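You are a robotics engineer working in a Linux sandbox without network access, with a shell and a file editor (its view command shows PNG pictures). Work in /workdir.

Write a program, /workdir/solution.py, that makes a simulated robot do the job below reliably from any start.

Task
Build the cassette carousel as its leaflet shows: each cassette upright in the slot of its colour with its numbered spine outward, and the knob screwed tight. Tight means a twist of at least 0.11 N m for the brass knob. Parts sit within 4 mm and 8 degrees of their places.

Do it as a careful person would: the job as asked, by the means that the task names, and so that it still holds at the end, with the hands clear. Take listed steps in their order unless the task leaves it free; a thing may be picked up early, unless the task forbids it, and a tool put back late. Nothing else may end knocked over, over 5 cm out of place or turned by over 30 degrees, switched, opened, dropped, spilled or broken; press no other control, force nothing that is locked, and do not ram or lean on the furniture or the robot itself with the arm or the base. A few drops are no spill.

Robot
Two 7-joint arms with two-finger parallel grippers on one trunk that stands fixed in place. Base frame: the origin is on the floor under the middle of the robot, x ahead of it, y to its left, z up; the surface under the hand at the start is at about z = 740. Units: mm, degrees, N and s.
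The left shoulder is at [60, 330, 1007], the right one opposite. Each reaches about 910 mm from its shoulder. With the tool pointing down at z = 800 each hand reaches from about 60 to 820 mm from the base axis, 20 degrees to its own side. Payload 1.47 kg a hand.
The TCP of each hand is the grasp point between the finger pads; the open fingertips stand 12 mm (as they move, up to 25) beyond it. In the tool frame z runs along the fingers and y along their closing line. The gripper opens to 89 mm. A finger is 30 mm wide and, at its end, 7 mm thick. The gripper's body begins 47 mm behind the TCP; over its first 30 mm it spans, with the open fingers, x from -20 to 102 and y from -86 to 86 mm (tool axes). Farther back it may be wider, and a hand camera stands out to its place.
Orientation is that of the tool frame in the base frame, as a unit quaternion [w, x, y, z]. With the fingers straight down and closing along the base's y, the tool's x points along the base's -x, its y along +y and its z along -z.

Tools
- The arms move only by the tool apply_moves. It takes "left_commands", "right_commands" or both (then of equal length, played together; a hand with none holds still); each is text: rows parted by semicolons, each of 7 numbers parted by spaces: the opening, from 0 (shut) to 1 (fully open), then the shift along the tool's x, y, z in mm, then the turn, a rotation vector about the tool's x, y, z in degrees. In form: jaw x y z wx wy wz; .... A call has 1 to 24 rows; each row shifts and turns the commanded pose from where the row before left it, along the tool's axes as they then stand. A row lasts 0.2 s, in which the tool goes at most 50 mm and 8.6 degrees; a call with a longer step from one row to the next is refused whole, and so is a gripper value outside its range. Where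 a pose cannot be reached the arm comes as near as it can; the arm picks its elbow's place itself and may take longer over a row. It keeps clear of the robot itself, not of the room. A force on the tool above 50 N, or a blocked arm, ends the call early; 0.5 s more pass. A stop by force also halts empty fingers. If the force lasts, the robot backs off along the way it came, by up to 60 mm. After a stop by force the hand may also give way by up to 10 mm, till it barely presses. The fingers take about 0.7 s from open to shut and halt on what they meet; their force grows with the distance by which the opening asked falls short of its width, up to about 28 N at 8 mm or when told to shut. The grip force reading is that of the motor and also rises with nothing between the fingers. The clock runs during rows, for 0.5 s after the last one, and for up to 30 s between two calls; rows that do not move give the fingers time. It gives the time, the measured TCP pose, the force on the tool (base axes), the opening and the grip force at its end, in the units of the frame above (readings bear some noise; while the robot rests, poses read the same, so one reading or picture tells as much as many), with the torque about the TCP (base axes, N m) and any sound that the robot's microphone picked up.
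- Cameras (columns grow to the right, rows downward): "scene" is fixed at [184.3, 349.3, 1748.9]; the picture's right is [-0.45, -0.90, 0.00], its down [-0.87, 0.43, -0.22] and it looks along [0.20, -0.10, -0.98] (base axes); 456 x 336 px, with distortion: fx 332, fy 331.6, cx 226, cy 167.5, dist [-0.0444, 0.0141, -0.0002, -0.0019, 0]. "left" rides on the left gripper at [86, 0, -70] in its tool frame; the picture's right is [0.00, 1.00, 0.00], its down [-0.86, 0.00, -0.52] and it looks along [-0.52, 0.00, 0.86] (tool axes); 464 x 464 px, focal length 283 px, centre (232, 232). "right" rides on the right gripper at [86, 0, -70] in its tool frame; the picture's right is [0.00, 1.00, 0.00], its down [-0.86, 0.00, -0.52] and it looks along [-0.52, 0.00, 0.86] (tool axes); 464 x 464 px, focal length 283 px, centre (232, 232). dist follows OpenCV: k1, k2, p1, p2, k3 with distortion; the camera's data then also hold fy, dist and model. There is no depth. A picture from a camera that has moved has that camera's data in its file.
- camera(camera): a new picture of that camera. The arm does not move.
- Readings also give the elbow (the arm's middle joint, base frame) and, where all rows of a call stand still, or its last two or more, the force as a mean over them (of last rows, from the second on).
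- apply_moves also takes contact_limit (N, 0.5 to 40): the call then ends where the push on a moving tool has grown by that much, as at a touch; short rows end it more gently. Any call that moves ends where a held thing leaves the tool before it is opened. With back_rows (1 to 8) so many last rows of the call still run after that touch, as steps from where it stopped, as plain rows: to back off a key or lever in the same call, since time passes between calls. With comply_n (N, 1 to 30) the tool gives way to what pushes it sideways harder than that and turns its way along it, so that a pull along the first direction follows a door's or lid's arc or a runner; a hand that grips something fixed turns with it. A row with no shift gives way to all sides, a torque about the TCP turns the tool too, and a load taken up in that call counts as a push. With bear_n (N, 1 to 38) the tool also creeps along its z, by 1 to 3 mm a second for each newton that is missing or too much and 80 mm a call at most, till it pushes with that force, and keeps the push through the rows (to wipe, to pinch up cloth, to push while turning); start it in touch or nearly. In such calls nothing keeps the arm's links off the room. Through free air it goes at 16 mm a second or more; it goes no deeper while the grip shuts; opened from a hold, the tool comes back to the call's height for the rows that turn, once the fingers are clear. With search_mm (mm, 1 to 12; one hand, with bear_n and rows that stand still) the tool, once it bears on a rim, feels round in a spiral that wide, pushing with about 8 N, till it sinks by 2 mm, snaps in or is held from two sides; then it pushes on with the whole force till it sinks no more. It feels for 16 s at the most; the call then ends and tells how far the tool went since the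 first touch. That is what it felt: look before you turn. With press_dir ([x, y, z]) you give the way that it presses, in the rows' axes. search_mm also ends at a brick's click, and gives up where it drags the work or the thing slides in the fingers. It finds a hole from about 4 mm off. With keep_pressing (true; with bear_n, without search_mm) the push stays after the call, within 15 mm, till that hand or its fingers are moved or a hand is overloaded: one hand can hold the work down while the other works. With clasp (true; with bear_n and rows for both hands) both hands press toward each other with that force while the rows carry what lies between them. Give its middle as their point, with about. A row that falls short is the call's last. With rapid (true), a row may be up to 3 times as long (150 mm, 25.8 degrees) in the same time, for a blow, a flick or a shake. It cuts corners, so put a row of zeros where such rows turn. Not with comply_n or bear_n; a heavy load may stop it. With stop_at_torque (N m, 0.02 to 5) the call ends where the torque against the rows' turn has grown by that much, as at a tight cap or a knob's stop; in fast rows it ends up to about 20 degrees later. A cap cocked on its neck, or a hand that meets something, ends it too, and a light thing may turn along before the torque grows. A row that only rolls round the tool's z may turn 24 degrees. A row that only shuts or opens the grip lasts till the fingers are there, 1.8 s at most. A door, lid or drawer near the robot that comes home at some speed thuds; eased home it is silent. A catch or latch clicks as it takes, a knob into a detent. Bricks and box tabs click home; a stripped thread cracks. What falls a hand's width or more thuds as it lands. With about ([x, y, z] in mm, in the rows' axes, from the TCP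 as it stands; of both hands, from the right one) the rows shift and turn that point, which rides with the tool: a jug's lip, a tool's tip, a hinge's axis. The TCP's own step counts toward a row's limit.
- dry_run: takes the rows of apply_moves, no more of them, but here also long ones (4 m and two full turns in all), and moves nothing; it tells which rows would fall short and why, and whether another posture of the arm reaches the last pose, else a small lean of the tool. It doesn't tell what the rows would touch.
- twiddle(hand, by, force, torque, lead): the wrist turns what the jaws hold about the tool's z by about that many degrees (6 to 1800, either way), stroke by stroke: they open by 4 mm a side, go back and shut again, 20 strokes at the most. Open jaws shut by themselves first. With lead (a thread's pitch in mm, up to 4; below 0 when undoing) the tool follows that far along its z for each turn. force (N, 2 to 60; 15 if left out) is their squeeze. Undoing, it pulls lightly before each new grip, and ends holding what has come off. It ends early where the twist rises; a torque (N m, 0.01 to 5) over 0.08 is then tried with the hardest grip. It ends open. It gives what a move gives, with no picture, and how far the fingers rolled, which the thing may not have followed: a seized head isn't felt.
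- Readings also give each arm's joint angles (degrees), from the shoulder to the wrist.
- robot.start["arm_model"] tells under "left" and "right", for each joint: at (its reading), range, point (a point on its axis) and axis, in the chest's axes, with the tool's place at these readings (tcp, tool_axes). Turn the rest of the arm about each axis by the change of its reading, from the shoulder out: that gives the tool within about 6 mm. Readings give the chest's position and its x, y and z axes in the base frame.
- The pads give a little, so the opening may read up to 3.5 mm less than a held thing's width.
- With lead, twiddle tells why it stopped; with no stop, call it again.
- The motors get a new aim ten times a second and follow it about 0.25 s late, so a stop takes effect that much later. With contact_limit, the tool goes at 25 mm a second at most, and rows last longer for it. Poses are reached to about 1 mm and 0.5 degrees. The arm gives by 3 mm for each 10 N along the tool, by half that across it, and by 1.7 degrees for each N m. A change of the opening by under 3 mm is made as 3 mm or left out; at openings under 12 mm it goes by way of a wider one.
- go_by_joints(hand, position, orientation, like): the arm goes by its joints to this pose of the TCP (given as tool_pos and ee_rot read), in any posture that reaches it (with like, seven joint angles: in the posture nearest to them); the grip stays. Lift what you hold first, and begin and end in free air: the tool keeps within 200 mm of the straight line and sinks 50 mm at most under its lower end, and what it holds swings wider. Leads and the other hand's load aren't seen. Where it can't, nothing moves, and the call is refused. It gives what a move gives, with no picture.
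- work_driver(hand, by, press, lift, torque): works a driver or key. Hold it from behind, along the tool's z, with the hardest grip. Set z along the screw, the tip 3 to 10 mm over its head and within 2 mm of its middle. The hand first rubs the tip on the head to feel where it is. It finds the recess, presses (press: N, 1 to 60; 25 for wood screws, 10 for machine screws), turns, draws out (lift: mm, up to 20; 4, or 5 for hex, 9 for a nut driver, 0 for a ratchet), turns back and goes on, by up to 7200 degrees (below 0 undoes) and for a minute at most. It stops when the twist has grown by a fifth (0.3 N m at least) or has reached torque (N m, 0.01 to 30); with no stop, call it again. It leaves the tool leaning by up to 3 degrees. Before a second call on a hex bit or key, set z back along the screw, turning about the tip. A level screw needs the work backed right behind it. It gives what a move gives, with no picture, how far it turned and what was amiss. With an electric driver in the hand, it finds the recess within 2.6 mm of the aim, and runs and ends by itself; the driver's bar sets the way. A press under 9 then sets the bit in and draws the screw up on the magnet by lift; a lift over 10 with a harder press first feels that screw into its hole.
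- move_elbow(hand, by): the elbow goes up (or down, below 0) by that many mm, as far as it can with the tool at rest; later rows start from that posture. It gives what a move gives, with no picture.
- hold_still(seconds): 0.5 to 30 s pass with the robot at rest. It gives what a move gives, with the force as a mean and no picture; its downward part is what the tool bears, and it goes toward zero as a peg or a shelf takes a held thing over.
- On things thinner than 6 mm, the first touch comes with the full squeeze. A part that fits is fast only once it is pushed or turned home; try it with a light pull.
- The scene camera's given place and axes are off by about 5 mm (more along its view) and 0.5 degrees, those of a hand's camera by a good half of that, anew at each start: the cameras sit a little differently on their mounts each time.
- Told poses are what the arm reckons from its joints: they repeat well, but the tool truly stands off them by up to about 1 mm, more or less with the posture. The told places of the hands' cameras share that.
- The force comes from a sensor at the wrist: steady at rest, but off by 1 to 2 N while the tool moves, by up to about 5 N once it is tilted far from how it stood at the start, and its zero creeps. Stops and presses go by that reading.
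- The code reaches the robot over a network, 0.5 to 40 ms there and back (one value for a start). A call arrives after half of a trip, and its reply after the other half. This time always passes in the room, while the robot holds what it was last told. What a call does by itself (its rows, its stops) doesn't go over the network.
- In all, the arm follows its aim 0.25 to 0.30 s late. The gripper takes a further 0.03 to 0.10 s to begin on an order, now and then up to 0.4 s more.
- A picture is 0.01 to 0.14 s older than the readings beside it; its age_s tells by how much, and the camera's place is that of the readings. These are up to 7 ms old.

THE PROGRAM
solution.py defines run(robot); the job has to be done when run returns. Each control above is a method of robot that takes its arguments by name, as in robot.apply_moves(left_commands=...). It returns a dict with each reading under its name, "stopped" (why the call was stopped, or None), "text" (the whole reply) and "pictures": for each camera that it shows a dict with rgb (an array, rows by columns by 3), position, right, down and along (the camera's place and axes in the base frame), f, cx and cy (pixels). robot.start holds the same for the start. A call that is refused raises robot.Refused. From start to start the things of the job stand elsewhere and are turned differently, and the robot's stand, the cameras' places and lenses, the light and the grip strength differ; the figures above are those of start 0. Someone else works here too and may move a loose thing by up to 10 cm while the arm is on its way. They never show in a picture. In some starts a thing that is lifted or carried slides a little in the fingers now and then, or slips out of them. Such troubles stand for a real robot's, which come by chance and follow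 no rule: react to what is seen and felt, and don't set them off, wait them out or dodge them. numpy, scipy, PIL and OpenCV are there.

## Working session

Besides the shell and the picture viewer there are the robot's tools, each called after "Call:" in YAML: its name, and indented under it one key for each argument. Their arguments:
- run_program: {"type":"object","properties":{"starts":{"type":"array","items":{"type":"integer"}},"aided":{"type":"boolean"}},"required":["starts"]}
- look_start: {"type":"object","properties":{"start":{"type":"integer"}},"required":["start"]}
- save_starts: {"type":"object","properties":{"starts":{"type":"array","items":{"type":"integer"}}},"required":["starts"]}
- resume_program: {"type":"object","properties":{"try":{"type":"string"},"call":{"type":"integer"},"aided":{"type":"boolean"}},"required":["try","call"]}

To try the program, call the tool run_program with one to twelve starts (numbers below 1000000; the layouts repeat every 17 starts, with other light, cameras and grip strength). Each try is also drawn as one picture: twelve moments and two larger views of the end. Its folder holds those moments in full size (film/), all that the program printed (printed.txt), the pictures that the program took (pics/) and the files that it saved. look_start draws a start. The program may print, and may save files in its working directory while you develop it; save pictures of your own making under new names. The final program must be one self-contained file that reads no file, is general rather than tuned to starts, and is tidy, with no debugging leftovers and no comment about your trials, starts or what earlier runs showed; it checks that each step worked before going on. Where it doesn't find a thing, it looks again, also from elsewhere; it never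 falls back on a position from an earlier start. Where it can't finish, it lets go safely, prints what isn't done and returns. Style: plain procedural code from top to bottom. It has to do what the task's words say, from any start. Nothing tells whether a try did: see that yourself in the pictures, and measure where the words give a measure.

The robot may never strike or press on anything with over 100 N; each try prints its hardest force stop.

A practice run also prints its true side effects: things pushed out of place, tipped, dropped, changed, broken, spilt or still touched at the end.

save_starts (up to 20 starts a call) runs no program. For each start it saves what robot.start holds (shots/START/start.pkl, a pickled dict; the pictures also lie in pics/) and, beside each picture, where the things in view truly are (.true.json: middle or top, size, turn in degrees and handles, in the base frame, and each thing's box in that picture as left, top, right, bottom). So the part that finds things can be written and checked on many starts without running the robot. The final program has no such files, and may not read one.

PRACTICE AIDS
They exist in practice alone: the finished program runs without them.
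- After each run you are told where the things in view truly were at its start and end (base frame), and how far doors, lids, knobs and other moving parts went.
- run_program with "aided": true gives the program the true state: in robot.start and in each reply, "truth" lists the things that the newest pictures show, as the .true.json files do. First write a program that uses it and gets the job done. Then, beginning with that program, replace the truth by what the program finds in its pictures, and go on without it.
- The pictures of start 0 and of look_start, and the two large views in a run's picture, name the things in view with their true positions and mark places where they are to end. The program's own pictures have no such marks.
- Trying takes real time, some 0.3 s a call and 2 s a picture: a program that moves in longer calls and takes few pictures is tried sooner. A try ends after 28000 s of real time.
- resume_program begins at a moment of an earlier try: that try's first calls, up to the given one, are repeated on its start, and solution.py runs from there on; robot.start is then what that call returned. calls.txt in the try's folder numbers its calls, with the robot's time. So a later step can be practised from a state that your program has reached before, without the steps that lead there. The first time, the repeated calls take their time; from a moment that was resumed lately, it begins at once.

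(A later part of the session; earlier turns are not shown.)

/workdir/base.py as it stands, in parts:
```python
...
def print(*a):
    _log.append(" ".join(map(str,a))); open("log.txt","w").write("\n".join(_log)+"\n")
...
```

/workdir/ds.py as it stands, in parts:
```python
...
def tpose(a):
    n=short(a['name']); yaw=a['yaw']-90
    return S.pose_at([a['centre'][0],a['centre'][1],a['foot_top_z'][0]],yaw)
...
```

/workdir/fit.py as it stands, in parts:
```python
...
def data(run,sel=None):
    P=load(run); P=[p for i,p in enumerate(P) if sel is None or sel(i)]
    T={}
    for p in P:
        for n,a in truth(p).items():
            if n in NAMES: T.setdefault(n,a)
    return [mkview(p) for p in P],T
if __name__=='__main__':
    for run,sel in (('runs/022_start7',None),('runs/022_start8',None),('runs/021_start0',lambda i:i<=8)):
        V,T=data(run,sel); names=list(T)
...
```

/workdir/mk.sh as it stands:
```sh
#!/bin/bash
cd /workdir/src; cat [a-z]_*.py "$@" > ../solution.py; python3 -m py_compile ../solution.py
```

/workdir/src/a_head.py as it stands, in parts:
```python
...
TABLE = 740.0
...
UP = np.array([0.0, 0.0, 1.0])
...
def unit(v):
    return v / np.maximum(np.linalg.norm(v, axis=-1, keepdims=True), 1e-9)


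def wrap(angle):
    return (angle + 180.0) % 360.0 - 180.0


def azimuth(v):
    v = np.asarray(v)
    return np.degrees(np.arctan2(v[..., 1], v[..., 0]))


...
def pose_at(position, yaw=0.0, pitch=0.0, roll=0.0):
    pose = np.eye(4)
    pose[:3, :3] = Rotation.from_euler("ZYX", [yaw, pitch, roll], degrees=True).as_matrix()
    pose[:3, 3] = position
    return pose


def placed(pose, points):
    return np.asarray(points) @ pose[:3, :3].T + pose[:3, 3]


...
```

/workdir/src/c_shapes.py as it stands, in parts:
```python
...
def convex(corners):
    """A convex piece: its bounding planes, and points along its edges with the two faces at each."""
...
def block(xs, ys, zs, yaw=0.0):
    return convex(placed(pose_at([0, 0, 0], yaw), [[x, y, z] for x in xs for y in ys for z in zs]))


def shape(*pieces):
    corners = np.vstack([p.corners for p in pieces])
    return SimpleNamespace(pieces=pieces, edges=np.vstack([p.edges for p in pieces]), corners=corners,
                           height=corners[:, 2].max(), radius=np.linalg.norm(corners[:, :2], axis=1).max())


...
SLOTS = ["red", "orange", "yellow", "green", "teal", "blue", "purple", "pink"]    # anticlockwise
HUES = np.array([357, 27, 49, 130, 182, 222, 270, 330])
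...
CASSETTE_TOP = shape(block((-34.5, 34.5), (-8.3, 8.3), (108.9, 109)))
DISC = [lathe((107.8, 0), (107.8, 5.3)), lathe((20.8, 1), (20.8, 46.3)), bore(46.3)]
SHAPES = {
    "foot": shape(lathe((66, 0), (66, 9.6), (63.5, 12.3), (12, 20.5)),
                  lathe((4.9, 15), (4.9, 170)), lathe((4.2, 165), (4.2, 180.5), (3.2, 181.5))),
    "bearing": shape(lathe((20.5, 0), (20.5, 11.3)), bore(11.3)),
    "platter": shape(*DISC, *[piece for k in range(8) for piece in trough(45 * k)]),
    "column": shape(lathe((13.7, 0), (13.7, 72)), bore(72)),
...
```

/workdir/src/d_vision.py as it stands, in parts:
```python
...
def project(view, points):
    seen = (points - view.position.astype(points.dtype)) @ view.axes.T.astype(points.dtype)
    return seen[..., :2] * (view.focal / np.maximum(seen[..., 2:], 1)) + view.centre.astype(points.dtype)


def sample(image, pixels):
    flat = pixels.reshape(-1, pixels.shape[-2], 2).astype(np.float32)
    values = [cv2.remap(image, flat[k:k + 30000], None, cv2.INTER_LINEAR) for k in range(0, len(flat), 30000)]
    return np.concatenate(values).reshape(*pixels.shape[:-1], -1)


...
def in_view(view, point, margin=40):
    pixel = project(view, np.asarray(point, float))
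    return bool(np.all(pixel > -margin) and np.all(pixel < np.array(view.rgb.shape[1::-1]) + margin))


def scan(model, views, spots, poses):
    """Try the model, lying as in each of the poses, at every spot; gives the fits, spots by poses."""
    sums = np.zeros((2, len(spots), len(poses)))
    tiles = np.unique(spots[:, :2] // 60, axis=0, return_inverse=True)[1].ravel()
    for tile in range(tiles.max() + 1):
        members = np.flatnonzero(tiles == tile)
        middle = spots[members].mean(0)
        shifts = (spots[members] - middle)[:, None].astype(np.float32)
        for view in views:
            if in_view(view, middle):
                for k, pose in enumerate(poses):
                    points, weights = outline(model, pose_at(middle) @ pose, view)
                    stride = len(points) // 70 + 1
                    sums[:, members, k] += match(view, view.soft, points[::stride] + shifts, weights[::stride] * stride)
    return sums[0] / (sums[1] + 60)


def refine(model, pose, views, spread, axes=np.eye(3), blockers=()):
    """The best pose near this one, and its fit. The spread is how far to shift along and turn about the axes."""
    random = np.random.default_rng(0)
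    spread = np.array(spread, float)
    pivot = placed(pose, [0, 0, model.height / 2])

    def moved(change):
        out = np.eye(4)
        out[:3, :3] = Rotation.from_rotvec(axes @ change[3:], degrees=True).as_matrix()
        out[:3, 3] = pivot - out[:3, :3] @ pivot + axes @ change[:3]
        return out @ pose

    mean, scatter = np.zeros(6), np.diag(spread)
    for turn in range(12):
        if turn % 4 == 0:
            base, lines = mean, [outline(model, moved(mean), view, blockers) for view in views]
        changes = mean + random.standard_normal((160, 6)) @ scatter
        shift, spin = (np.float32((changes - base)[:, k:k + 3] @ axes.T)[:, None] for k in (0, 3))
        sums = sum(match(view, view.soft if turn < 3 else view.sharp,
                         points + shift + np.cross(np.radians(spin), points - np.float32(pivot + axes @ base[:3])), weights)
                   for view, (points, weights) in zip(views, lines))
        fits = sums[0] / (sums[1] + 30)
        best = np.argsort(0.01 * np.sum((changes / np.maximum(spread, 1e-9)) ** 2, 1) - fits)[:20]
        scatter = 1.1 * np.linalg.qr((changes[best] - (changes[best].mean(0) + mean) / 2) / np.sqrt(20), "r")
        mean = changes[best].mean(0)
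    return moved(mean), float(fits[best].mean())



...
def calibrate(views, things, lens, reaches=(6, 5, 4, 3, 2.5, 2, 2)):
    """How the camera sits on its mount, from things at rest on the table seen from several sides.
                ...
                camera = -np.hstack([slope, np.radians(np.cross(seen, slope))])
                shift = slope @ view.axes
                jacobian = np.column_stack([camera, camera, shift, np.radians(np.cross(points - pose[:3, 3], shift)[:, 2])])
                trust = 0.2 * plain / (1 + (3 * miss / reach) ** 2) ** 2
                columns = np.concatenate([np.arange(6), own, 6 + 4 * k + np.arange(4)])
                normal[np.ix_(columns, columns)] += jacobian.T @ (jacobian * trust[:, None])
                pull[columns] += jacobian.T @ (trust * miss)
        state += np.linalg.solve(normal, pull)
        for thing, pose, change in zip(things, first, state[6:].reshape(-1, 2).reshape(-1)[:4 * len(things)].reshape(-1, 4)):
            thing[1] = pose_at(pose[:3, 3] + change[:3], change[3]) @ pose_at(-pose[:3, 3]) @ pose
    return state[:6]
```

View /workdir/v/m.png

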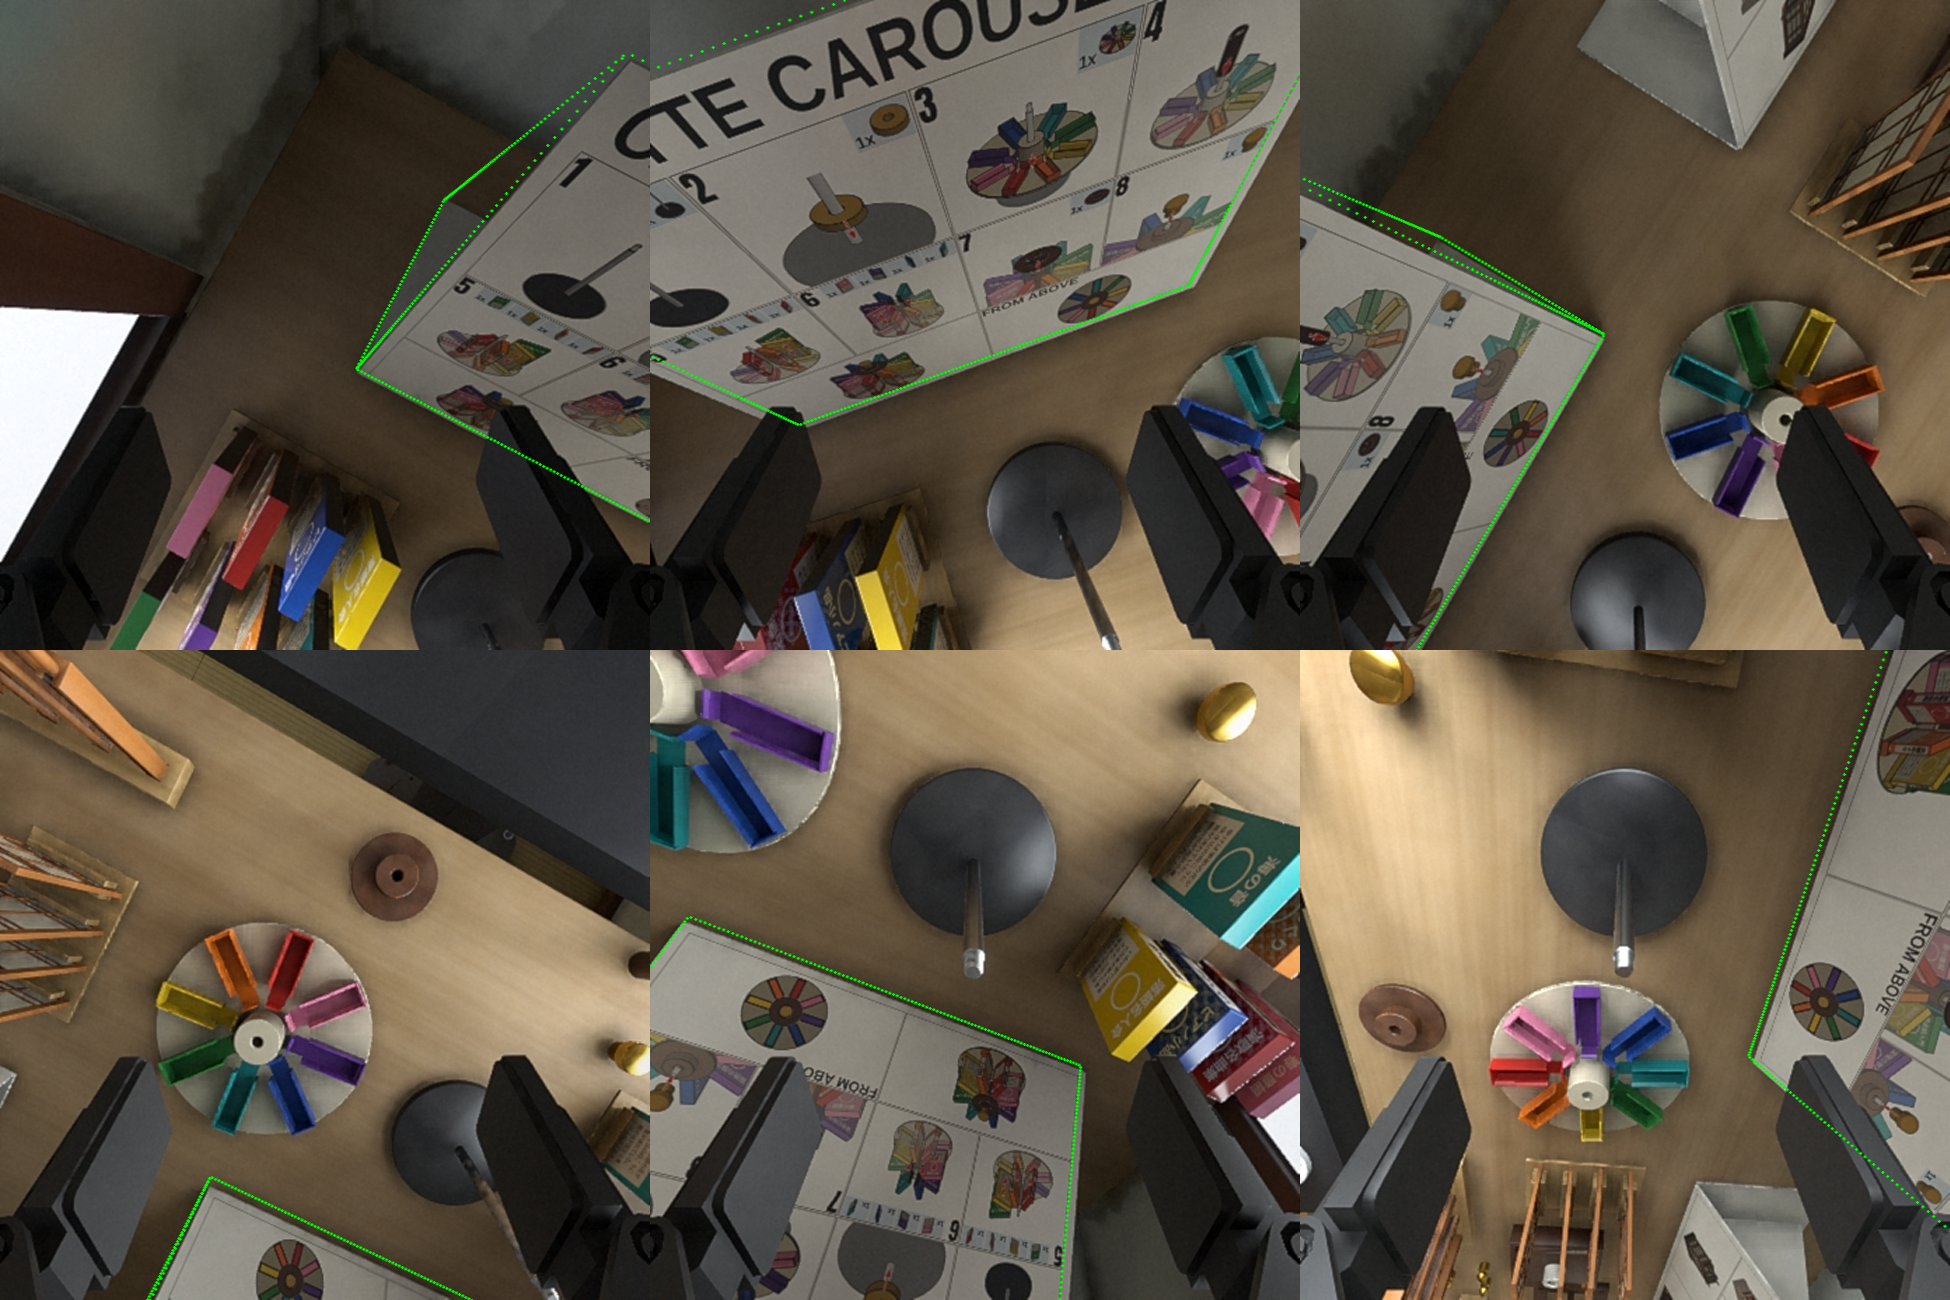

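```bash
cd /workdir; python3 - <<'E'
s=open('src/c_shapes.py').read()
s=s.replace('DISC = [','LEAFLET = shape(convex(np.array([[x, y, z] for y in (-210, 210) for x, z in ((0, 0), (193, 0), (186, 265))], float)))\nDISC = [')
open('src/c_shapes.py','w').write(s)
E
cat > src/e_find.py <<'E'

# ---------------------------------------------------------------- finding the parts

def grid(low, high, step, z=TABLE):
    x, y = np.meshgrid(np.arange(low[0], high[0], step), np.arange(low[1], high[1], step))
    return np.column_stack([x.ravel(), y.ravel(), np.full(x.size, z)])


def colours_at(view, points):
    """The colour at each point; not a number where the picture doesn't show it."""
    pixels = project(view, points)[:, None]
    return np.where(sample(view.sharp, pixels)[:, 0, 2:] > 0.9, sample(view.rgb, pixels)[:, 0], np.nan)


def tint_at(views, points):
    """Hue and saturation at each point as one complex number, the median of the pictures that show it."""
    rgb = np.ma.masked_invalid([colours_at(view, points) for view in views])
    turned = rgb.dot(np.exp(2j * np.pi * np.arange(3) / 3)) / (rgb.max(-1) + 8)
    return (np.ma.median(turned.real, 0) + 1j * np.ma.median(turned.imag, 0)).filled(0)


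def tint_of(views, pose, low, high):
    """The tint of a patch of a thing, given by two of its corners."""
    patch = np.random.default_rng(0).uniform(low, high, (30, 3))
    return tint_at(views, placed(pose, patch)).mean()


def candidates(model, views, spots, poses, count, blockers=()):
    """The best few places for the model among the spots, each refined, as (fit, pose), best first."""
    fits, found = scan(model, views, spots, poses), []
    while len(found) < count and fits.max() > 0.1:
        spot, k = np.unravel_index(fits.argmax(), fits.shape)
        pose = pose_at(spots[spot]) @ poses[k]
        near = [view for view in views if in_view(view, spots[spot], 100)]
        pose, fit = refine(model, pose, near, [3, 3, 0, 0, 0, 4 * (len(poses) > 1)], blockers=blockers)
        found.append((fit, pose))
        fits[np.linalg.norm(spots - spots[spot], axis=1) < 25] = 0
    return sorted(found, key=lambda pair: -pair[0])


def with_red_ahead(pose, views, height=0.0):
    """The platter's pose, turned by whole slots so that its x runs along the red one."""
    tints = np.array([tint_of(views, pose @ pose_at([0, 0, height], 45 * k), (50, -6, 12), (95, 6, 12)) for k in range(8)])
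    agree = [np.sum(np.real(np.roll(tints, -k) * np.exp(-1j * np.radians(HUES)))) for k in range(8)]
    return pose @ pose_at([0, 0, 0], 45 * np.argmax(agree))


def find_platter(views, spots):
    for _, pose in candidates(shape(*DISC), views, spots, [np.eye(4)], 1):
        turns = [pose_at([0, 0, 0], yaw) for yaw in range(0, 45, 2)]
        for fit, pose in candidates(SHAPES["platter"], views, pose[None, :3, 3], turns, 1):
            return fit, with_red_ahead(pose, views)
    return 0, None


def spine_outward(pose, views):
    """The cassette's pose with its x through the spine, which is the lighter of its two narrow sides."""
    light = []
    for side in (1, -1):
        patch = placed(pose, np.random.default_rng(0).uniform((side * 34.5, -6, 75), (side * 34.5, 6, 105), (30, 3)))
        facing = [view for view in views if side * unit(view.position - patch[0]) @ pose[:3, 0] > 0.15]
        seen = np.ma.masked_invalid([colours_at(view, patch) / np.median(view.rgb) for view in facing])
        light.append(np.ma.median(seen.max(-1)) if seen.count() else 1.0)
    log("spine", np.round(light, 2), azimuth(pose[:3, 0]))
    return pose if light[0] > light[1] else pose @ pose_at([0, 0, 0], 180)


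def find_cassettes(views, spots):
    """The upright cassettes by their coloured tops, as {colour: (fit, pose)}."""
    tints = tint_at(views, spots + 113 * UP)
    vivid = (np.abs(tints - np.median(tint_at(views, spots[::50]).real) - 1j * np.median(tint_at(views, spots[::50]).imag)) > 0.25) & (np.abs(tints) > 0.2)
    turns = [pose_at([0, 0, 4], yaw) for yaw in range(0, 180, 10)]
    found = candidates(CASSETTE_TOP, views, spots[vivid], turns, 14)
    tints = np.array([tint_of(views, pose, (-28, -5, 109), (28, 5, 109)) for _, pose in found])
    off = np.abs(wrap(np.degrees(np.angle(tints))[:, None] - HUES))
    worth = np.array([fit for fit, _ in found])[:, None] - (off / 45) ** 2
    log(vivid.sum(), [(round(f, 2), np.round(p[:2, 3]).tolist(), int(np.degrees(np.angle(t)) % 360), round(float(abs(t)), 2)) for (f, p), t in zip(found, tints)])
    return {SLOTS[k]: (worth[i, k], spine_outward(found[i][1], views)) for i, k in zip(*linear_sum_assignment(-worth))}
E
./mk.sh; cat > t2.py <<'E'
from fit import *
S.log=lambda *a: print('   ',*a)
for run in ('runs/022_start7','runs/022_start8','runs/021_start0'):
    V,T=data(run,lambda i:i<6); t0=time.time()
    def rep(n,c):
        print(n,round(time.time()-t0,1),[(round(f,2),np.round(p[:2,3]-(tpose(T[n])[:2,3] if n in T else 0)).tolist(),int(S.azimuth(p[:3,0]))) for f,p in c], T[n]['yaw']-90 if n=='platter' else '')
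    L=S.candidates(S.LEAFLET,V,S.grid((500,-100),(1000,500),6),[S.pose_at([0,0,0],y) for y in range(-16,17,2)],2); rep('leaflet',L)
    spots=S.grid((180,-270),(950,620),3)
    f,p=S.find_platter(V,S.grid((180,-270),(950,620),5)); rep('platter',[(f,p)])
    bl=[(S.LEAFLET,L[0][1])]
    for n,c in S.find_cassettes(V,spots).items(): rep(n,[c]); bl.append((S.CASSETTE,c[1]))
    for n in 'foot crown column bearing knob'.split():
        rep(n,S.candidates(S.SHAPES[n],V,spots,[np.eye(4)],4,bl))
E
python3 t2.py
```

```text
leaflet 4.1 [(0.75, [921.0, 264.0], 2), (0.72, [922.0, 236.0], 2)] 
platter 7.2 [(0.63, [0.0, 2.0], -173)] -174.0
    3064 [(1.1, [497.0, 393.0], 338, 0.35), (1.01, [497.0, 344.0], 2, 0.73), (0.86, [497.0, 297.0], 221, 0.62), (0.85, [401.0, 280.0], 137, 0.14), (0.82, [524.0, 393.0], 353, 0.31), (0.77, [400.0, 392.0], 130, 0.46), (0.77, [469.0, 392.0], 349, 0.29), (0.74, [518.0, -161.0], 47, 0.61), (0.71, [472.0, 345.0], 6, 0.57), (0.69, [519.0, 344.0], 5, 0.62), (0.62, [548.0, -144.0], 120, 0.45), (0.61, [497.0, 251.0], 50, 0.77), (0.56, [400.0, 359.0], 268, 0.33), (0.55, [400.0, 250.0], 177, 0.56)]
    spine [0.41 1.38] 0.27328294486566856
    spine [0.38 1.29] -0.054101071939770214
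    spine [0.4  0.76] 0.04015114445106954
    spine [1. 1.] 0.6524668550946137
    spine [0.61 2.11] -0.21050230780075577
    spine [1. 1.] 96.33266709738223
    spine [2.19 1.  ] 3.0800604652169237
    spine [1. 1.] 0.23135316292181418
pink 9.2 [(np.float64(1.06), [-5.0, -1.0], -179)] 
orange 9.2 [(np.float64(0.72), [99.0, 42.0], 179)] 
blue 9.2 [(np.float64(0.86), [-5.0, -5.0], -179)] 
green 9.2 [(np.float64(0.82), [3.0, -114.0], -179)] 
red 9.2 [(np.float64(0.81), [22.0, 45.0], 179)] 
yellow 9.2 [(np.float64(0.74), [16.0, -417.0], -83)] 
purple 9.2 [(np.float64(0.56), [2.0, 11.0], 3)] 
teal 9.2 [(np.float64(0.55), [2.0, -6.0], -179)] 
foot 11.5 [(0.64, [-7.0, -1.0], 0), (0.36, [155.0, 461.0], 0), (0.25, [223.0, -54.0], 0), (0.22, [-202.0, 368.0], 0)] 
crown 13.3 [(0.89, [-1.0, 1.0], 0), (0.34, [129.0, -16.0], 0), (0.29, [119.0, -77.0], 0), (0.29, [279.0, -59.0], 0)] 
column 14.9 [(0.62, [-4.0, 4.0], 0), (0.58, [691.0, -54.0], 0), (0.52, [390.0, 343.0], 0), (0.48, [88.0, 22.0], 0)] 
bearing 16.2 [(0.74, [1.0, -4.0], 0), (0.66, [-3.0, -420.0], 0), (0.42, [111.0, -431.0], 0), (0.37, [40.0, -138.0], 0)] 
knob 17.3 [(0.66, [-39.0, -288.0], 0), (0.66, [-42.0, 130.0], 0), (0.53, [3.0, -10.0], 0), (0.46, [241.0, -352.0], 0)] 
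leaflet 4.2 [(1.52, [926.0, 67.0], 3), (1.18, [933.0, -48.0], 3)] 
platter 6.4 [(0.85, [3.0, -0.0], -96)] -97.0
    2835 [(1.25, [648.0, 396.0], 129, 0.52), (1.06, [753.0, 308.0], 222, 0.45), (0.94, [753.0, 395.0], 337, 0.37), (0.92, [753.0, 260.0], 51, 0.66), (0.9, [648.0, 303.0], 30, 0.63), (0.87, [648.0, 259.0], 180, 0.67), (0.86, [631.0, 396.0], 122, 0.44), (0.86, [675.0, -130.0], 269, 0.44), (0.85, [647.0, 351.0], 268, 0.48), (0.8, [714.0, -188.0], 3, 0.72), (0.79, [684.0, -165.0], 344, 0.39), (0.78, [753.0, 350.0], 2, 0.61), (0.78, [749.0, -172.0], 23, 0.64), (0.77, [671.0, 396.0], 113, 0.38)]
    spine [1.   1.27] 0.3264592911608846
    spine [1.   2.63] 0.15192757898118486
    spine [1.   2.05] 2.6486012812784714
    spine [1.   2.59] 0.2856558580760217
    spine [1. 1.] 0.22132390423668552
    spine [1.  2.7] 3.249386824133096
    spine [1. 1.] 171.28331757711513
    spine [1.37 1.  ] 84.42218810569392
green 8.2 [(np.float64(1.25), [-0.0, 2.0], -179)] 
blue 8.2 [(np.float64(1.06), [1.0, 6.0], -179)] 
pink 8.2 [(np.float64(0.91), [1.0, 1.0], -177)] 
yellow 8.2 [(np.float64(0.92), [1.0, 4.0], -179)] 
orange 8.2 [(np.float64(0.9), [-0.0, 1.0], -179)] 
teal 8.2 [(np.float64(0.87), [0.0, 3.0], -176)] 
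purple 8.2 [(np.float64(0.86), [27.0, -478.0], -8)] 
red 8.2 [(np.float64(0.78), [-38.0, -536.0], 84)] 
foot 10.3 [(0.9, [2.0, 1.0], 0), (0.59, [-566.0, 500.0], 0), (0.32, [122.0, 465.0], 0), (0.26, [-217.0, 297.0], 0)] 
crown 12.0 [(1.02, [1.0, -0.0], 0), (0.36, [311.0, -115.0], 0), (0.35, [224.0, -9.0], 0), (0.32, [277.0, -17.0], 0)] 
column 13.4 [(0.94, [-0.0, 0.0], 0), (0.75, [334.0, 463.0], 0), (0.74, [339.0, 433.0], 0), (0.58, [378.0, 424.0], 0)] 
bearing 14.6 [(0.95, [0.0, 1.0], 0), (0.43, [168.0, -587.0], 0), (0.42, [253.0, -432.0], 0), (0.38, [218.0, -512.0], 0)] 
knob 15.8 [(0.69, [-326.0, 92.0], 0), (0.69, [-355.0, -350.0], 0), (0.59, [3.0, 4.0], 0), (0.55, [-319.0, -184.0], 0)] 
leaflet 4.1 [(0.69, [918.0, 280.0], -4), (0.41, [909.0, 184.0], -3)] 
platter 7.4 [(0.68, [-4.0, 2.0], 171)] -187.0
    2457 [(1.45, [399.0, 401.0], 26, 0.72), (1.42, [400.0, 448.0], 267, 0.49), (1.32, [504.0, 447.0], 3, 0.77), (1.27, [505.0, 493.0], 340, 0.36), (1.26, [401.0, 494.0], 128, 0.53), (1.16, [500.0, 402.0], 222, 0.62), (1.08, [500.0, 356.0], 50, 0.76), (0.93, [399.0, 358.0], 181, 0.58), (0.82, [469.0, 401.0], 223, 0.3), (0.82, [527.0, 401.0], 225, 0.32), (0.8, [431.0, 401.0], 27, 0.49), (0.79, [469.0, 447.0], 9, 0.51), (0.73, [527.0, 356.0], 47, 0.61), (0.65, [469.0, 356.0], 47, 0.57)]
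    spine [0.42 1.  ] -0.5383522878741565
    spine [1. 1.] -0.5986733436418541
    spine [0.47 1.35] -0.7617016860220441
    spine [0.52 1.89] -0.49763734025657735
    spine [1. 1.] -0.6301171553086009
    spine [0.48 1.64] -0.44483523134052827
    spine [0.52 1.36] -0.22662445749529825
    spine [0.5 1. ] -2.727014492831649
orange 9.3 [(np.float64(1.45), [1.0, -1.0], 179)] 
purple 9.3 [(np.float64(1.42), [2.0, -0.0], 179)] 
red 9.3 [(np.float64(1.3), [2.0, -1.0], 179)] 
pink 9.3 [(np.float64(1.22), [3.0, -1.0], 179)] 
green 9.3 [(np.float64(1.26), [3.0, -0.0], 179)] 
blue 9.3 [(np.float64(1.16), [-2.0, -0.0], 179)] 
yellow 9.3 [(np.float64(1.08), [-2.0, -0.0], 179)] 
teal 9.3 [(np.float64(0.93), [1.0, 2.0], 177)] 
foot 11.4 [(1.01, [-1.0, 1.0], 0), (0.32, [25.0, -451.0], 0), (0.27, [68.0, 195.0], 0), (0.22, [-40.0, 273.0], 0)] 
crown 13.3 [(0.8, [-2.0, 2.0], 0), (0.31, [203.0, -267.0], 0), (0.3, [168.0, -122.0], 0), (0.29, [141.0, -262.0], 0)] 
column 14.8 [(1.16, [1.0, 0.0], 0), (0.46, [225.0, -629.0], 0), (0.42, [247.0, -614.0], 0), (0.41, [203.0, -645.0], 0)] 
bearing 16.0 [(1.0, [-1.0, 2.0], 0), (0.57, [-52.0, -121.0], 0), (0.39, [54.0, -341.0], 0), (0.37, [225.0, -293.0], 0)] 
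knob 17.3 [(0.63, [3.0, 5.0], 0), (0.55, [398.0, -53.0], 0), (0.55, [-34.0, 116.0], 0), (0.45, [-82.0, -7.0], 0)] 
```

```bash
cd /workdir; python3 - <<'E'
s=open('src/d_vision.py').read()
s=s.replace("return sums[0] / (sums[1] + 60)","return sums[0] / (sums[1] + 4 * model.radius)").replace("fits = sums[0] / (sums[1] + 30)","fits = sums[0] / (sums[1] + model.radius * min(len(views), 4))")
s=s.replace("state[6:].reshape(-1, 2).reshape(-1)[:4 * len(things)].reshape(-1, 4)","state[6:6 + 4 * len(things)].reshape(-1, 4)")
open('src/d_vision.py','w').write(s)
s=open('src/c_shapes.py').read()
s=s.replace('LEAFLET = ','RACK_PLACES = [(x, y, 4) for x in (-52, 52) for y in (-69, -23, 23, 69)]\nRACK_TOPS = shape(*[block((x - 34.5, x + 34.5), (y - 8.3, y + 8.3), (z + 108.9, z + 109)) for x, y, z in RACK_PLACES])\nLEAFLET = ')
open('src/c_shapes.py','w').write(s)
s=open('src/e_find.py').read()
i=s.index('def spine_outward')
s=s[:i]+'''def spine_lightness(views, pose):
    """How light the narrow side on a cassette's +x looks: the spine has a label, the back is dark."""
    patch = placed(pose, np.random.default_rng(0).uniform((34.5, -6, 80), (34.5, 6, 106), (30, 3)))
    facing = [view for view in views if unit(view.position - patch[0]) @ pose[:3, 0] > 0.15]
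    seen = np.ma.masked_invalid([colours_at(view, patch) / np.median(view.rgb) for view in facing])
    return float(np.ma.median(seen.max(-1))) if seen.count() else 1.0


def find_rack(views, spots):
    """The rack by the tops of its cassettes; gives its fit and pose, and the pose of each colour."""
    tints = np.array([tint_at(views, spots + (x, y, 113)) for x in (-25, 0, 25) for y in (-25, 0, 25)])
    spots = spots[np.abs(tints - tint_at(views, spots[::50]).mean()).max(0) > 0.3]
    for fit, rack in candidates(RACK_TOPS, views, spots, [pose_at([0, 0, 0], yaw) for yaw in range(0, 180, 4)], 3):
        places = [rack @ pose_at(place) for place in RACK_PLACES]
        turned = [place @ pose_at([0, 0, 0], 180) for place in places]
        if sum(spine_lightness(views, a) - spine_lightness(views, b) for a, b in zip(places, turned)) < 0:
            places = turned
        tints = np.array([tint_of(views, place, (-28, -5, 109), (28, 5, 109)) for place in places])
        off = np.abs(wrap(np.degrees(np.angle(tints))[:, None] - HUES))
        which, colours = linear_sum_assignment(off ** 2)
        log(len(spots), fit, off[which, colours], np.abs(tints), [round(spine_lightness(views, a), 1) for a in places + turned])
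        if off[which, colours].max() < 25:
            return fit, rack, {SLOTS[k]: places[i] for i, k in zip(which, colours)}
    return 0, None, {}
'''
open('src/e_find.py','w').write(s)
E
./mk.sh; cat > t2.py <<'E'
from fit import *
S.log=lambda *a: print('   ',*a)
for run in ('runs/022_start7','runs/022_start8','runs/021_start0'):
    V,T=data(run,lambda i:i<9); t0=time.time()
    def rep(n,c):
        print(n,round(time.time()-t0,1),[(round(f,2),np.round(p[:2,3]-(tpose(T[n])[:2,3] if n in T else 0)).astype(int).tolist(),int(S.azimuth(p[:3,0]))) for f,p in c], T[n]['yaw']-90 if n=='platter' else '')
    spots=S.grid((180,-270),(950,620),3); coarse=S.grid((180,-270),(950,620),5)
    f,p=S.find_platter(V[:6],coarse); rep('platter',[(f,p)])
    c=S.candidates(S.SHAPES['foot'],V[:6],coarse,[np.eye(4)],2); rep('foot',c)
    th=[[S.SHAPES['platter'],p],[S.SHAPES['foot'],c[0][1]]]
    print(S.calibrate(V,th,np.zeros(6)))
    L=S.candidates(S.LEAFLET,V,S.grid((500,-100),(1000,500),5),[S.pose_at([0,0,0],y) for y in range(-12,13,2)],3); rep('leaflet',L)
    bl=[(S.LEAFLET,L[0][1])]
    f,rack,cs=S.find_rack(V,coarse)
    print([(n,np.round(c[:2,3]-tpose(T[n])[:2,3]).astype(int).tolist(),int(S.azimuth(c[:3,0]))) for n,c in cs.items()],time.time()-t0)
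    bl+=[(S.CASSETTE,c) for c in cs.values()]
    for n in 'crown column bearing knob'.split():
        c=S.candidates(S.SHAPES[n],V,spots,[np.eye(4)],4,bl); rep(n,c)
        h=S.SHAPES[n].height; t=[S.tint_of(V,p,(7,-4,h),(10,4,h)) for f,p in c]; print('      ',[(int(np.degrees(np.angle(a))),round(float(abs(a)),2)) for a in t])
    t=S.tint_at(V,spots[::50]); t=np.median(t.real)+1j*np.median(t.imag); print('table',np.degrees(np.angle(t)),abs(t))
E
python3 t2.py
```

```text
platter 3.1 [(0.59, [0, 2], -173)] -174.0
foot 4.4 [(0.53, [0, 1], 0), (0.23, [225, -118], 0)] 
[-0.36 -0.57  5.21  0.41 -0.06  0.23]
leaflet 11.1 [(0.67, [646, 121], 2), (0.56, [647, 95], 2), (0.52, [645, 143], 2)] 
    3107 1.2058585866948 [0.   3.89 3.02 0.01 2.13 0.9  4.3  8.7 ] [0.46 0.57 0.47 0.48 0.55 0.54 0.61 0.34] [1.0, 1.0, 1.0, 1.0, 2.1, 2.3, 1.4, 1.4, 1.0, 1.0, 1.0, 1.0, 2.1, 2.3, 1.4, 1.4]
[('teal', [0, 1], -179), ('orange', [0, 1], -179), ('purple', [0, 1], -179), ('green', [0, 1], -179), ('yellow', [0, 1], -179), ('blue', [0, 1], -179), ('red', [0, 1], -179), ('pink', [0, 1], -179)] 36.08578085899353
crown 38.5 [(1.2, [0, 1], 0), (0.34, [159, 18], 0), (0.3, [128, -77], 0), (0.26, [282, -58], 0)] 
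       [(20, 0.35), (34, 0.14), (24, 0.32), (53, 0.16)]
column 40.7 [(1.15, [0, 1], 0), (0.45, [369, 354], 0), (0.45, [393, 346], 0), (0.45, [388, 398], 0)] 
       [(21, 0.38), (19, 0.4), (20, 0.42), (18, 0.45)]
bearing 42.4 [(0.87, [0, 0], 0), (0.5, [-2, -419], 0), (0.39, [220, -370], 0), (0.37, [40, -139], 0)] 
       [(45, 0.5), (20, 0.36), (49, 0.1), (35, 0.64)]
knob 44.1 [(0.99, [0, 1], 0), (0.76, [341, 0], 0), (0.55, [-37, -288], 0), (0.5, [149, -325], 0)] 
       [(48, 0.43), (42, 0.4), (19, 0.35), (45, 0.16)]
table 31.689472829326636 0.23982732182877567
platter 2.2 [(0.8, [3, 0], -96)] -97.0
foot 3.5 [(0.72, [2, 1], 0), (0.2, [-219, 297], 0)] 
[-0.07 -0.67  4.39 -0.06  0.11  0.25]
leaflet 9.9 [(0.76, [923, 66], 3), (0.58, [920, 114], 3), (0.58, [925, 27], 3)] 
    6986 1.3091821584651613 [ 0.95 11.95  0.94  0.59  3.66  1.12  4.96  7.57] [0.46 0.25 0.45 0.51 0.73 0.42 0.43 0.35] [2.9, 1.0, 1.0, 1.4, 1.8, 2.1, 1.7, 1.8, 2.9, 1.0, 1.0, 1.4, 1.8, 2.1, 1.7, 1.8]
[('teal', [0, 1], -179), ('orange', [0, 1], -179), ('purple', [0, 1], -179), ('green', [0, 1], -179), ('yellow', [0, 1], -179), ('blue', [0, 1], -179), ('red', [0, 1], -179), ('pink', [0, 1], -179)] 42.683290243148804
crown 44.9 [(1.16, [0, 1], 0), (0.32, [275, -19], 0), (0.29, [223, -9], 0), (0.27, [309, -116], 0)] 
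       [(22, 0.41), (124, 0.49), (169, 0.27), (40, 0.21)]
column 46.8 [(1.32, [0, 0], 0), (0.55, [362, 413], 0), (0.5, [296, 464], 0), (0.39, [321, 449], 0)] 
       [(21, 0.41), (45, 0.14), (-130, 0.05), (17, 0.4)]
bearing 48.3 [(1.15, [0, 0], 0), (0.47, [-35, -437], 0), (0.39, [182, -424], 0), (0.38, [154, -438], 0)] 
       [(43, 0.33), (21, 0.41), (53, 0.13), (-135, 0.57)]
knob 49.9 [(0.72, [1, 1], 0), (0.44, [-325, 78], 0), (0.43, [-353, -346], 0), (0.39, [-176, -346], 0)] 
       [(39, 0.59), (44, 0.25), (22, 0.4), (-137, 0.63)]
table 35.91890415454072 0.2904379215037982
platter 3.1 [(0.64, [-4, 2], 171)] -187.0
foot 4.3 [(0.85, [-1, 1], 0), (0.19, [-42, 273], 0)] 
[ 0.02 -1.68  1.01  0.08 -0.2  -0.53]
leaflet 10.3 [(0.68, [610, 151], -3), (0.53, [612, 175], -3), (0.5, [615, 224], -3)] 
    3089 1.4276550899677392 [0.74 1.98 5.17 1.1  1.37 0.05 6.26 9.94] [0.37 0.42 0.35 0.53 0.74 0.62 0.77 0.36] [1.0, 1.0, 1.0, 1.0, 1.5, 2.0, 1.6, 2.1, 1.0, 1.0, 1.0, 1.0, 1.5, 2.0, 1.6, 2.1]
[('teal', [0, 1], 179), ('orange', [0, 1], 179), ('purple', [0, 1], 179), ('green', [0, 1], 179), ('yellow', [0, 1], 179), ('blue', [0, 1], 179), ('red', [0, 1], 179), ('pink', [0, 1], 179)] 32.0915150642395
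crown 34.6 [(1.19, [0, 0], 0), (0.28, [171, -124], 0), (0.26, [42, -380], 0), (0.24, [113, -147], 0)] 
       [(21, 0.36), (24, 0.11), (24, 0.48), (30, 0.19)]
column 36.8 [(1.31, [-1, 1], 0), (0.41, [39, -661], 0), (0.38, [205, -648], 0), (0.32, [230, -632], 0)] 
       [(21, 0.39), (34, 0.38), (31, 0.28), (32, 0.29)]
bearing 38.5 [(1.19, [0, 1], 0), (0.55, [-51, -128], 0), (0.37, [186, -240], 0), (0.34, [225, -293], 0)] 
       [(42, 0.55), (20, 0.36), (42, 0.14), (50, 0.14)]
knob 40.2 [(1.07, [0, 1], 0), (0.62, [-32, 113], 0), (0.52, [-81, -11], 0), (0.39, [99, -198], 0)] 
       [(40, 0.6), (41, 0.57), (19, 0.35), (43, 0.17)]
table 33.525030539965734 0.27303805489237504
```

```bash
cd /workdir; cat e12.py | cut -c1-220; grep -n "def " base.py | cut -c1-160; sed -n 1,60p e10.py | cut -c1-220
```

```text
def tr2(x,*names):
    t=x.r.camera(camera='left')['truth']
    if isinstance(t,dict): t=t['things']
    t2=x.r.camera(camera='scene')['truth']
    if isinstance(t2,dict): t2=t2['things']
    for n in names:
        for a in [a for a in t+t2 if n in a['name']][:1]: print('   TRUE',a['name'],a['centre'],a['yaw'],a['tilt'],a['foot_top_z'])
def run(robot):
    x=X(robot); h='left'; x.jaw[h]=0
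    def st(tag):
        r=x.last; print(tag,r['left_tool_pos'],r['left_wrist_force'],r['left_torque'],r['left_finger_gap'],r['left_joint angles'],r['time'],(r['stopped'] or ''),extra(r))
    st('start')
    x.shot(h,'knob on'); tr2(x,'knob','yellow','platter')
    for k in range(9):
        x.last=robot.twiddle(hand=h,by=360 if k<4 else 720,force=15,torque=.2,lead=1.25); st('tw'); tr2(x,'knob','yellow','platter','foot')
        x.shot(h)
        x.save()
    x.jaw[h]=.6
    x.go(h,x.pose(h)[0]+[0,0,100]);x.shot(h)
    x.save()
3:def print(*a):
6:def quat2R(q): return Rot.from_quat([q[1],q[2],q[3],q[0]]).as_matrix()
7:def R2quat(R):
9:def rot(ax,deg): return Rot.from_rotvec(np.radians(deg)*np.array(ax,float)/np.linalg.norm(ax)).as_matrix()
11:def ori(yaw=0,pitch=0,roll=0):
15:    def __init__(s,robot):
17:    def pose(s,h): return np.array(s.last[h+'_tool_pos'],float),quat2R(s.last[h+'_ee_rot'])
18:    def rows(s,h,p,R,step=40,ang=8,jaw=None):
31:    def send(s,h,rows,**k):
35:    def go(s,h,p,R=None,step=40,ang=8,jaw=None,**k):
44:    def grip(s,h,j,n=1):
46:    def shot(s,c,tag=''):
50:    def save(s): pickle.dump(s.shots,open('shots.pkl','wb'))
51:    def lookat(s,h,tgt,dist,yaw,pitch,**k):
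54:def T(robot,name):
58:def tr(x,*names):
64:def extra(r):
67:def seen(x,h,n):
def run(robot):
    x=X(robot); h='left'; x.jaw[h]=.6
    def st(tag):
        r=x.last; print(tag,r['left_tool_pos'],r['left_wrist_force'],r['left_torque'],r['left_finger_gap'],(r['stopped'] or '')[:50],extra(r))
    f=np.array([484.3,109.5,0.])
    def stack(n,b,zg,yaw,zend):
        R=ori(yaw,0)
        x.go(h,[b[0],b[1],1010],R,jaw=.7)
        x.go(h,[b[0],b[1],zg+60],R); b=seen(x,h,n)
        x.go(h,[b[0],b[1],zg+50],R)
        x.go(h,[b[0],b[1],zg],R,step=15,contact_limit=5); x.grip(h,0); x.shot(h,'held '+n)
        top=zg+922-740
        x.go(h,[b[0],b[1],top+25],R); st(n)
        x.go(h,[f[0],f[1],top+25],R); c=seen(x,h,n); print(c); p=x.pose(h)[0]
        q=p+f-c; q[2]=top+5; x.go(h,q,R);x.shot(h,'over '+n); q[2]=zg+zend-740-5
        x.go(h,q,R,step=5,contact_limit=5); st(n+' down')
        return R
    R=stack('column',[237,180],815,-45,818); x.grip(h,.6); x.go(h,[f[0],f[1],1050],R)
    def cassette(n,b,az,turn):
        R=ori(-180,0)
        x.go(h,[b[0],b[1],1010],R,jaw=.4)
        x.go(h,[b[0],b[1],900],R); b=seen(x,h,n)
        x.go(h,[b[0],b[1],890],R)
        x.go(h,[b[0],b[1],850],R,step=15,contact_limit=5); x.grip(h,0); x.shot(h,'held '+n)
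        x.go(h,[b[0],b[1],880],R,step=10); st('lift')
        x.go(h,[b[0],b[1],1060],R); st('lift')
        t=f+64*np.array([np.cos(np.radians(az)),np.sin(np.radians(az)),0])
        R=ori(az,0)
        x.go(h,t+[0,0,1060],R)
        x.go(h,t+[0,0,915],R); c=tr(x,n)[0]['centre']; x.shot(h,'over '+n)
        t[:2]+=(t-c)[:2]
        x.go(h,t+[0,0,912],R)
        x.go(h,t+[0,0,870],R,step=5,contact_limit=6); st('in'); tr(x,n,'platter')
        off=R.T@(f-x.pose(h)[0]); off[2]=0
        x.send(h,[[0,0,0,0,0,0,-turn/9]]*9,about=[float(v) for v in off]); st('turned'); tr(x,n,'platter','foot')
        x.grip(h,.4); x.go(h,x.pose(h)[0]+[0,0,160]); x.shot(h,'after');tr(x,n,'platter')
    cassette('green',[398,394],-38,-45)
    cassette('yellow',[502,256],-128,-45)
    R=stack('crown',[282,-78],770,-70,890); x.grip(h,.6); x.go(h,[f[0],f[1],1050],R); tr(x,'crown')
    R=stack('knob',[322,208],775,-90,905)
    x.save()
```

```bash
cd /workdir; cut -c1-200 e8.py | head -50; cut -c1-200 e9.py | head -40; cut -c1-210 runs/020_start24/printed.txt | grep -v TRUE | head -14
```

```text
def run(robot):
    x=X(robot); h='left'
    C=lambda n: np.array(T(robot,n)['centre'])
    x.go('right',[400,-300,1050])
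    def st(tag):
        r=x.last; print(tag,r['left_tool_pos'],r['left_wrist_force'],r['left_finger_gap'],(r['stopped'] or '')[:50],extra(r))
    f=C('foot')
    for n,zg,yaw in(('column',822,-45),('crown',773,-70),('platter',793,-70),('bearing',765.5,-45)):
        R=ori(yaw,0); b=C(n)
        x.go(h,[b[0],b[1],1010],R,jaw=.7)
        x.go(h,[b[0],b[1],zg+60],R); b=seen(x,h,n)
        x.go(h,[b[0],b[1],zg+50],R)
        x.go(h,[b[0],b[1],zg],R,step=15,contact_limit=5); x.grip(h,0)
        top=zg+922-740
        x.go(h,[b[0],b[1],top+25],R,step=20); st(n)
        if x.last['left_finger_gap']<10: continue
        x.go(h,[f[0],f[1],top+25],R); c=seen(x,h,n); print(c); p=x.pose(h)[0]
        q=p+f-c; q[2]=top+5; x.go(h,q,R); q[2]=top-30
        x.go(h,q,R,step=5,contact_limit=3)
        for k in range(10):
            F=np.array(x.last['left_wrist_force'])
            if F[2]>11 or x.pose(h)[0][2]<top-45: break
            d=np.array([F[0]*.1,F[1]*.1,-np.clip((13-F[2])*.3,0,4)])
            x.send(h,[[0,*(R.T@d),0,0,0]]); st(round(top-x.pose(h)[0][2],1))
        if n=='bearing': break
        p=x.pose(h)[0]; x.go(h,[p[0],p[1],top+25],R,step=10)
        x.go(h,[b[0],b[1],top+25],R); x.go(h,[b[0],b[1],zg+10],R); x.go(h,[b[0],b[1],zg-10],R,step=5,contact_limit=3); x.grip(h,.7)
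        x.go(h,[b[0],b[1],1010],R)
    x.save()
def run(robot):
    x=X(robot); h='left'; x.jaw[h]=.2
    def st(tag):
        r=x.last; print(tag,r['left_tool_pos'],r['left_wrist_force'],r['left_torque'],r['left_finger_gap'],(r['stopped'] or '')[:50],extra(r))
    f=np.array([485,109,0.])
    x.go(h,[485,109,1000])
    R=ori(-60,42); off=R@np.array([14,0,24.5])
    x.go(h,f+[0,0,1000]-off,R)
    x.go(h,f+[0,0,865]-off,R,step=10,contact_limit=5); st('above')
    last=0
    for k in range(30):
        F=np.array(x.last['left_wrist_force'])
        if F[2]>36: break
        d=np.array([F[0]*.1,F[1]*.1,-(10 if (x.pose(h)[0]+off)[2]>780 else 2)])
        x.send(h,[[.2,*(R.T@d),0,0,0]]); st(np.round(x.pose(h)[0]+off,1))
    x.shot(h)
    x.go(h,x.pose(h)[0]+[0,0,30],R);x.go(h,x.pose(h)[0]+[0,0,200],R); tr(x,'bearing','foot')
    p=seen(x,h,'platter')
    R=ori(-65,35); off=R@np.array([3,0,15])
    x.go(h,[p[0],p[1],1000],R,jaw=.62)
    g=np.array([p[0],p[1],782])-off
    x.go(h,g+[0,0,40],R); p=seen(x,h,'platter');g=np.array([p[0],p[1],782])-off
    x.go(h,g+[0,0,30],R)
    x.go(h,g,R,step=10,contact_limit=5)
    x.grip(h,0); x.shot(h,'held platter'); st('held')
    x.go(h,g+[0,0,205],R,step=20); tr(x,'platter'); st('lifted')
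    d=f-p; d[2]=0
    x.go(h,g+d+[0,0,205],R); c=tr(x,'platter')[0]['centre']; d[:2]+=(f-c)[:2]
    x.go(h,g+d+[0,0,190],R)
    x.go(h,g+d+[0,0,150],R,step=5,contact_limit=5); st('thread')
    for k in range(25):
        F=np.array(x.last['left_wrist_force'])
        if F[2]>3: break
        d=np.array([F[0]*.1,F[1]*.1,-(12 if (x.pose(h)[0]-g)[2]>45 else 2)])
        x.send(h,[[0,*(R.T@d),0,0,0]]); st(np.round(x.pose(h)[0]-g,1))
    x.grip(h,.62); st('rel'); tr(x,'platter','foot')
    x.go(h,x.pose(h)[0]+[0,0,200],R); x.shot(h)
    x.save()
```

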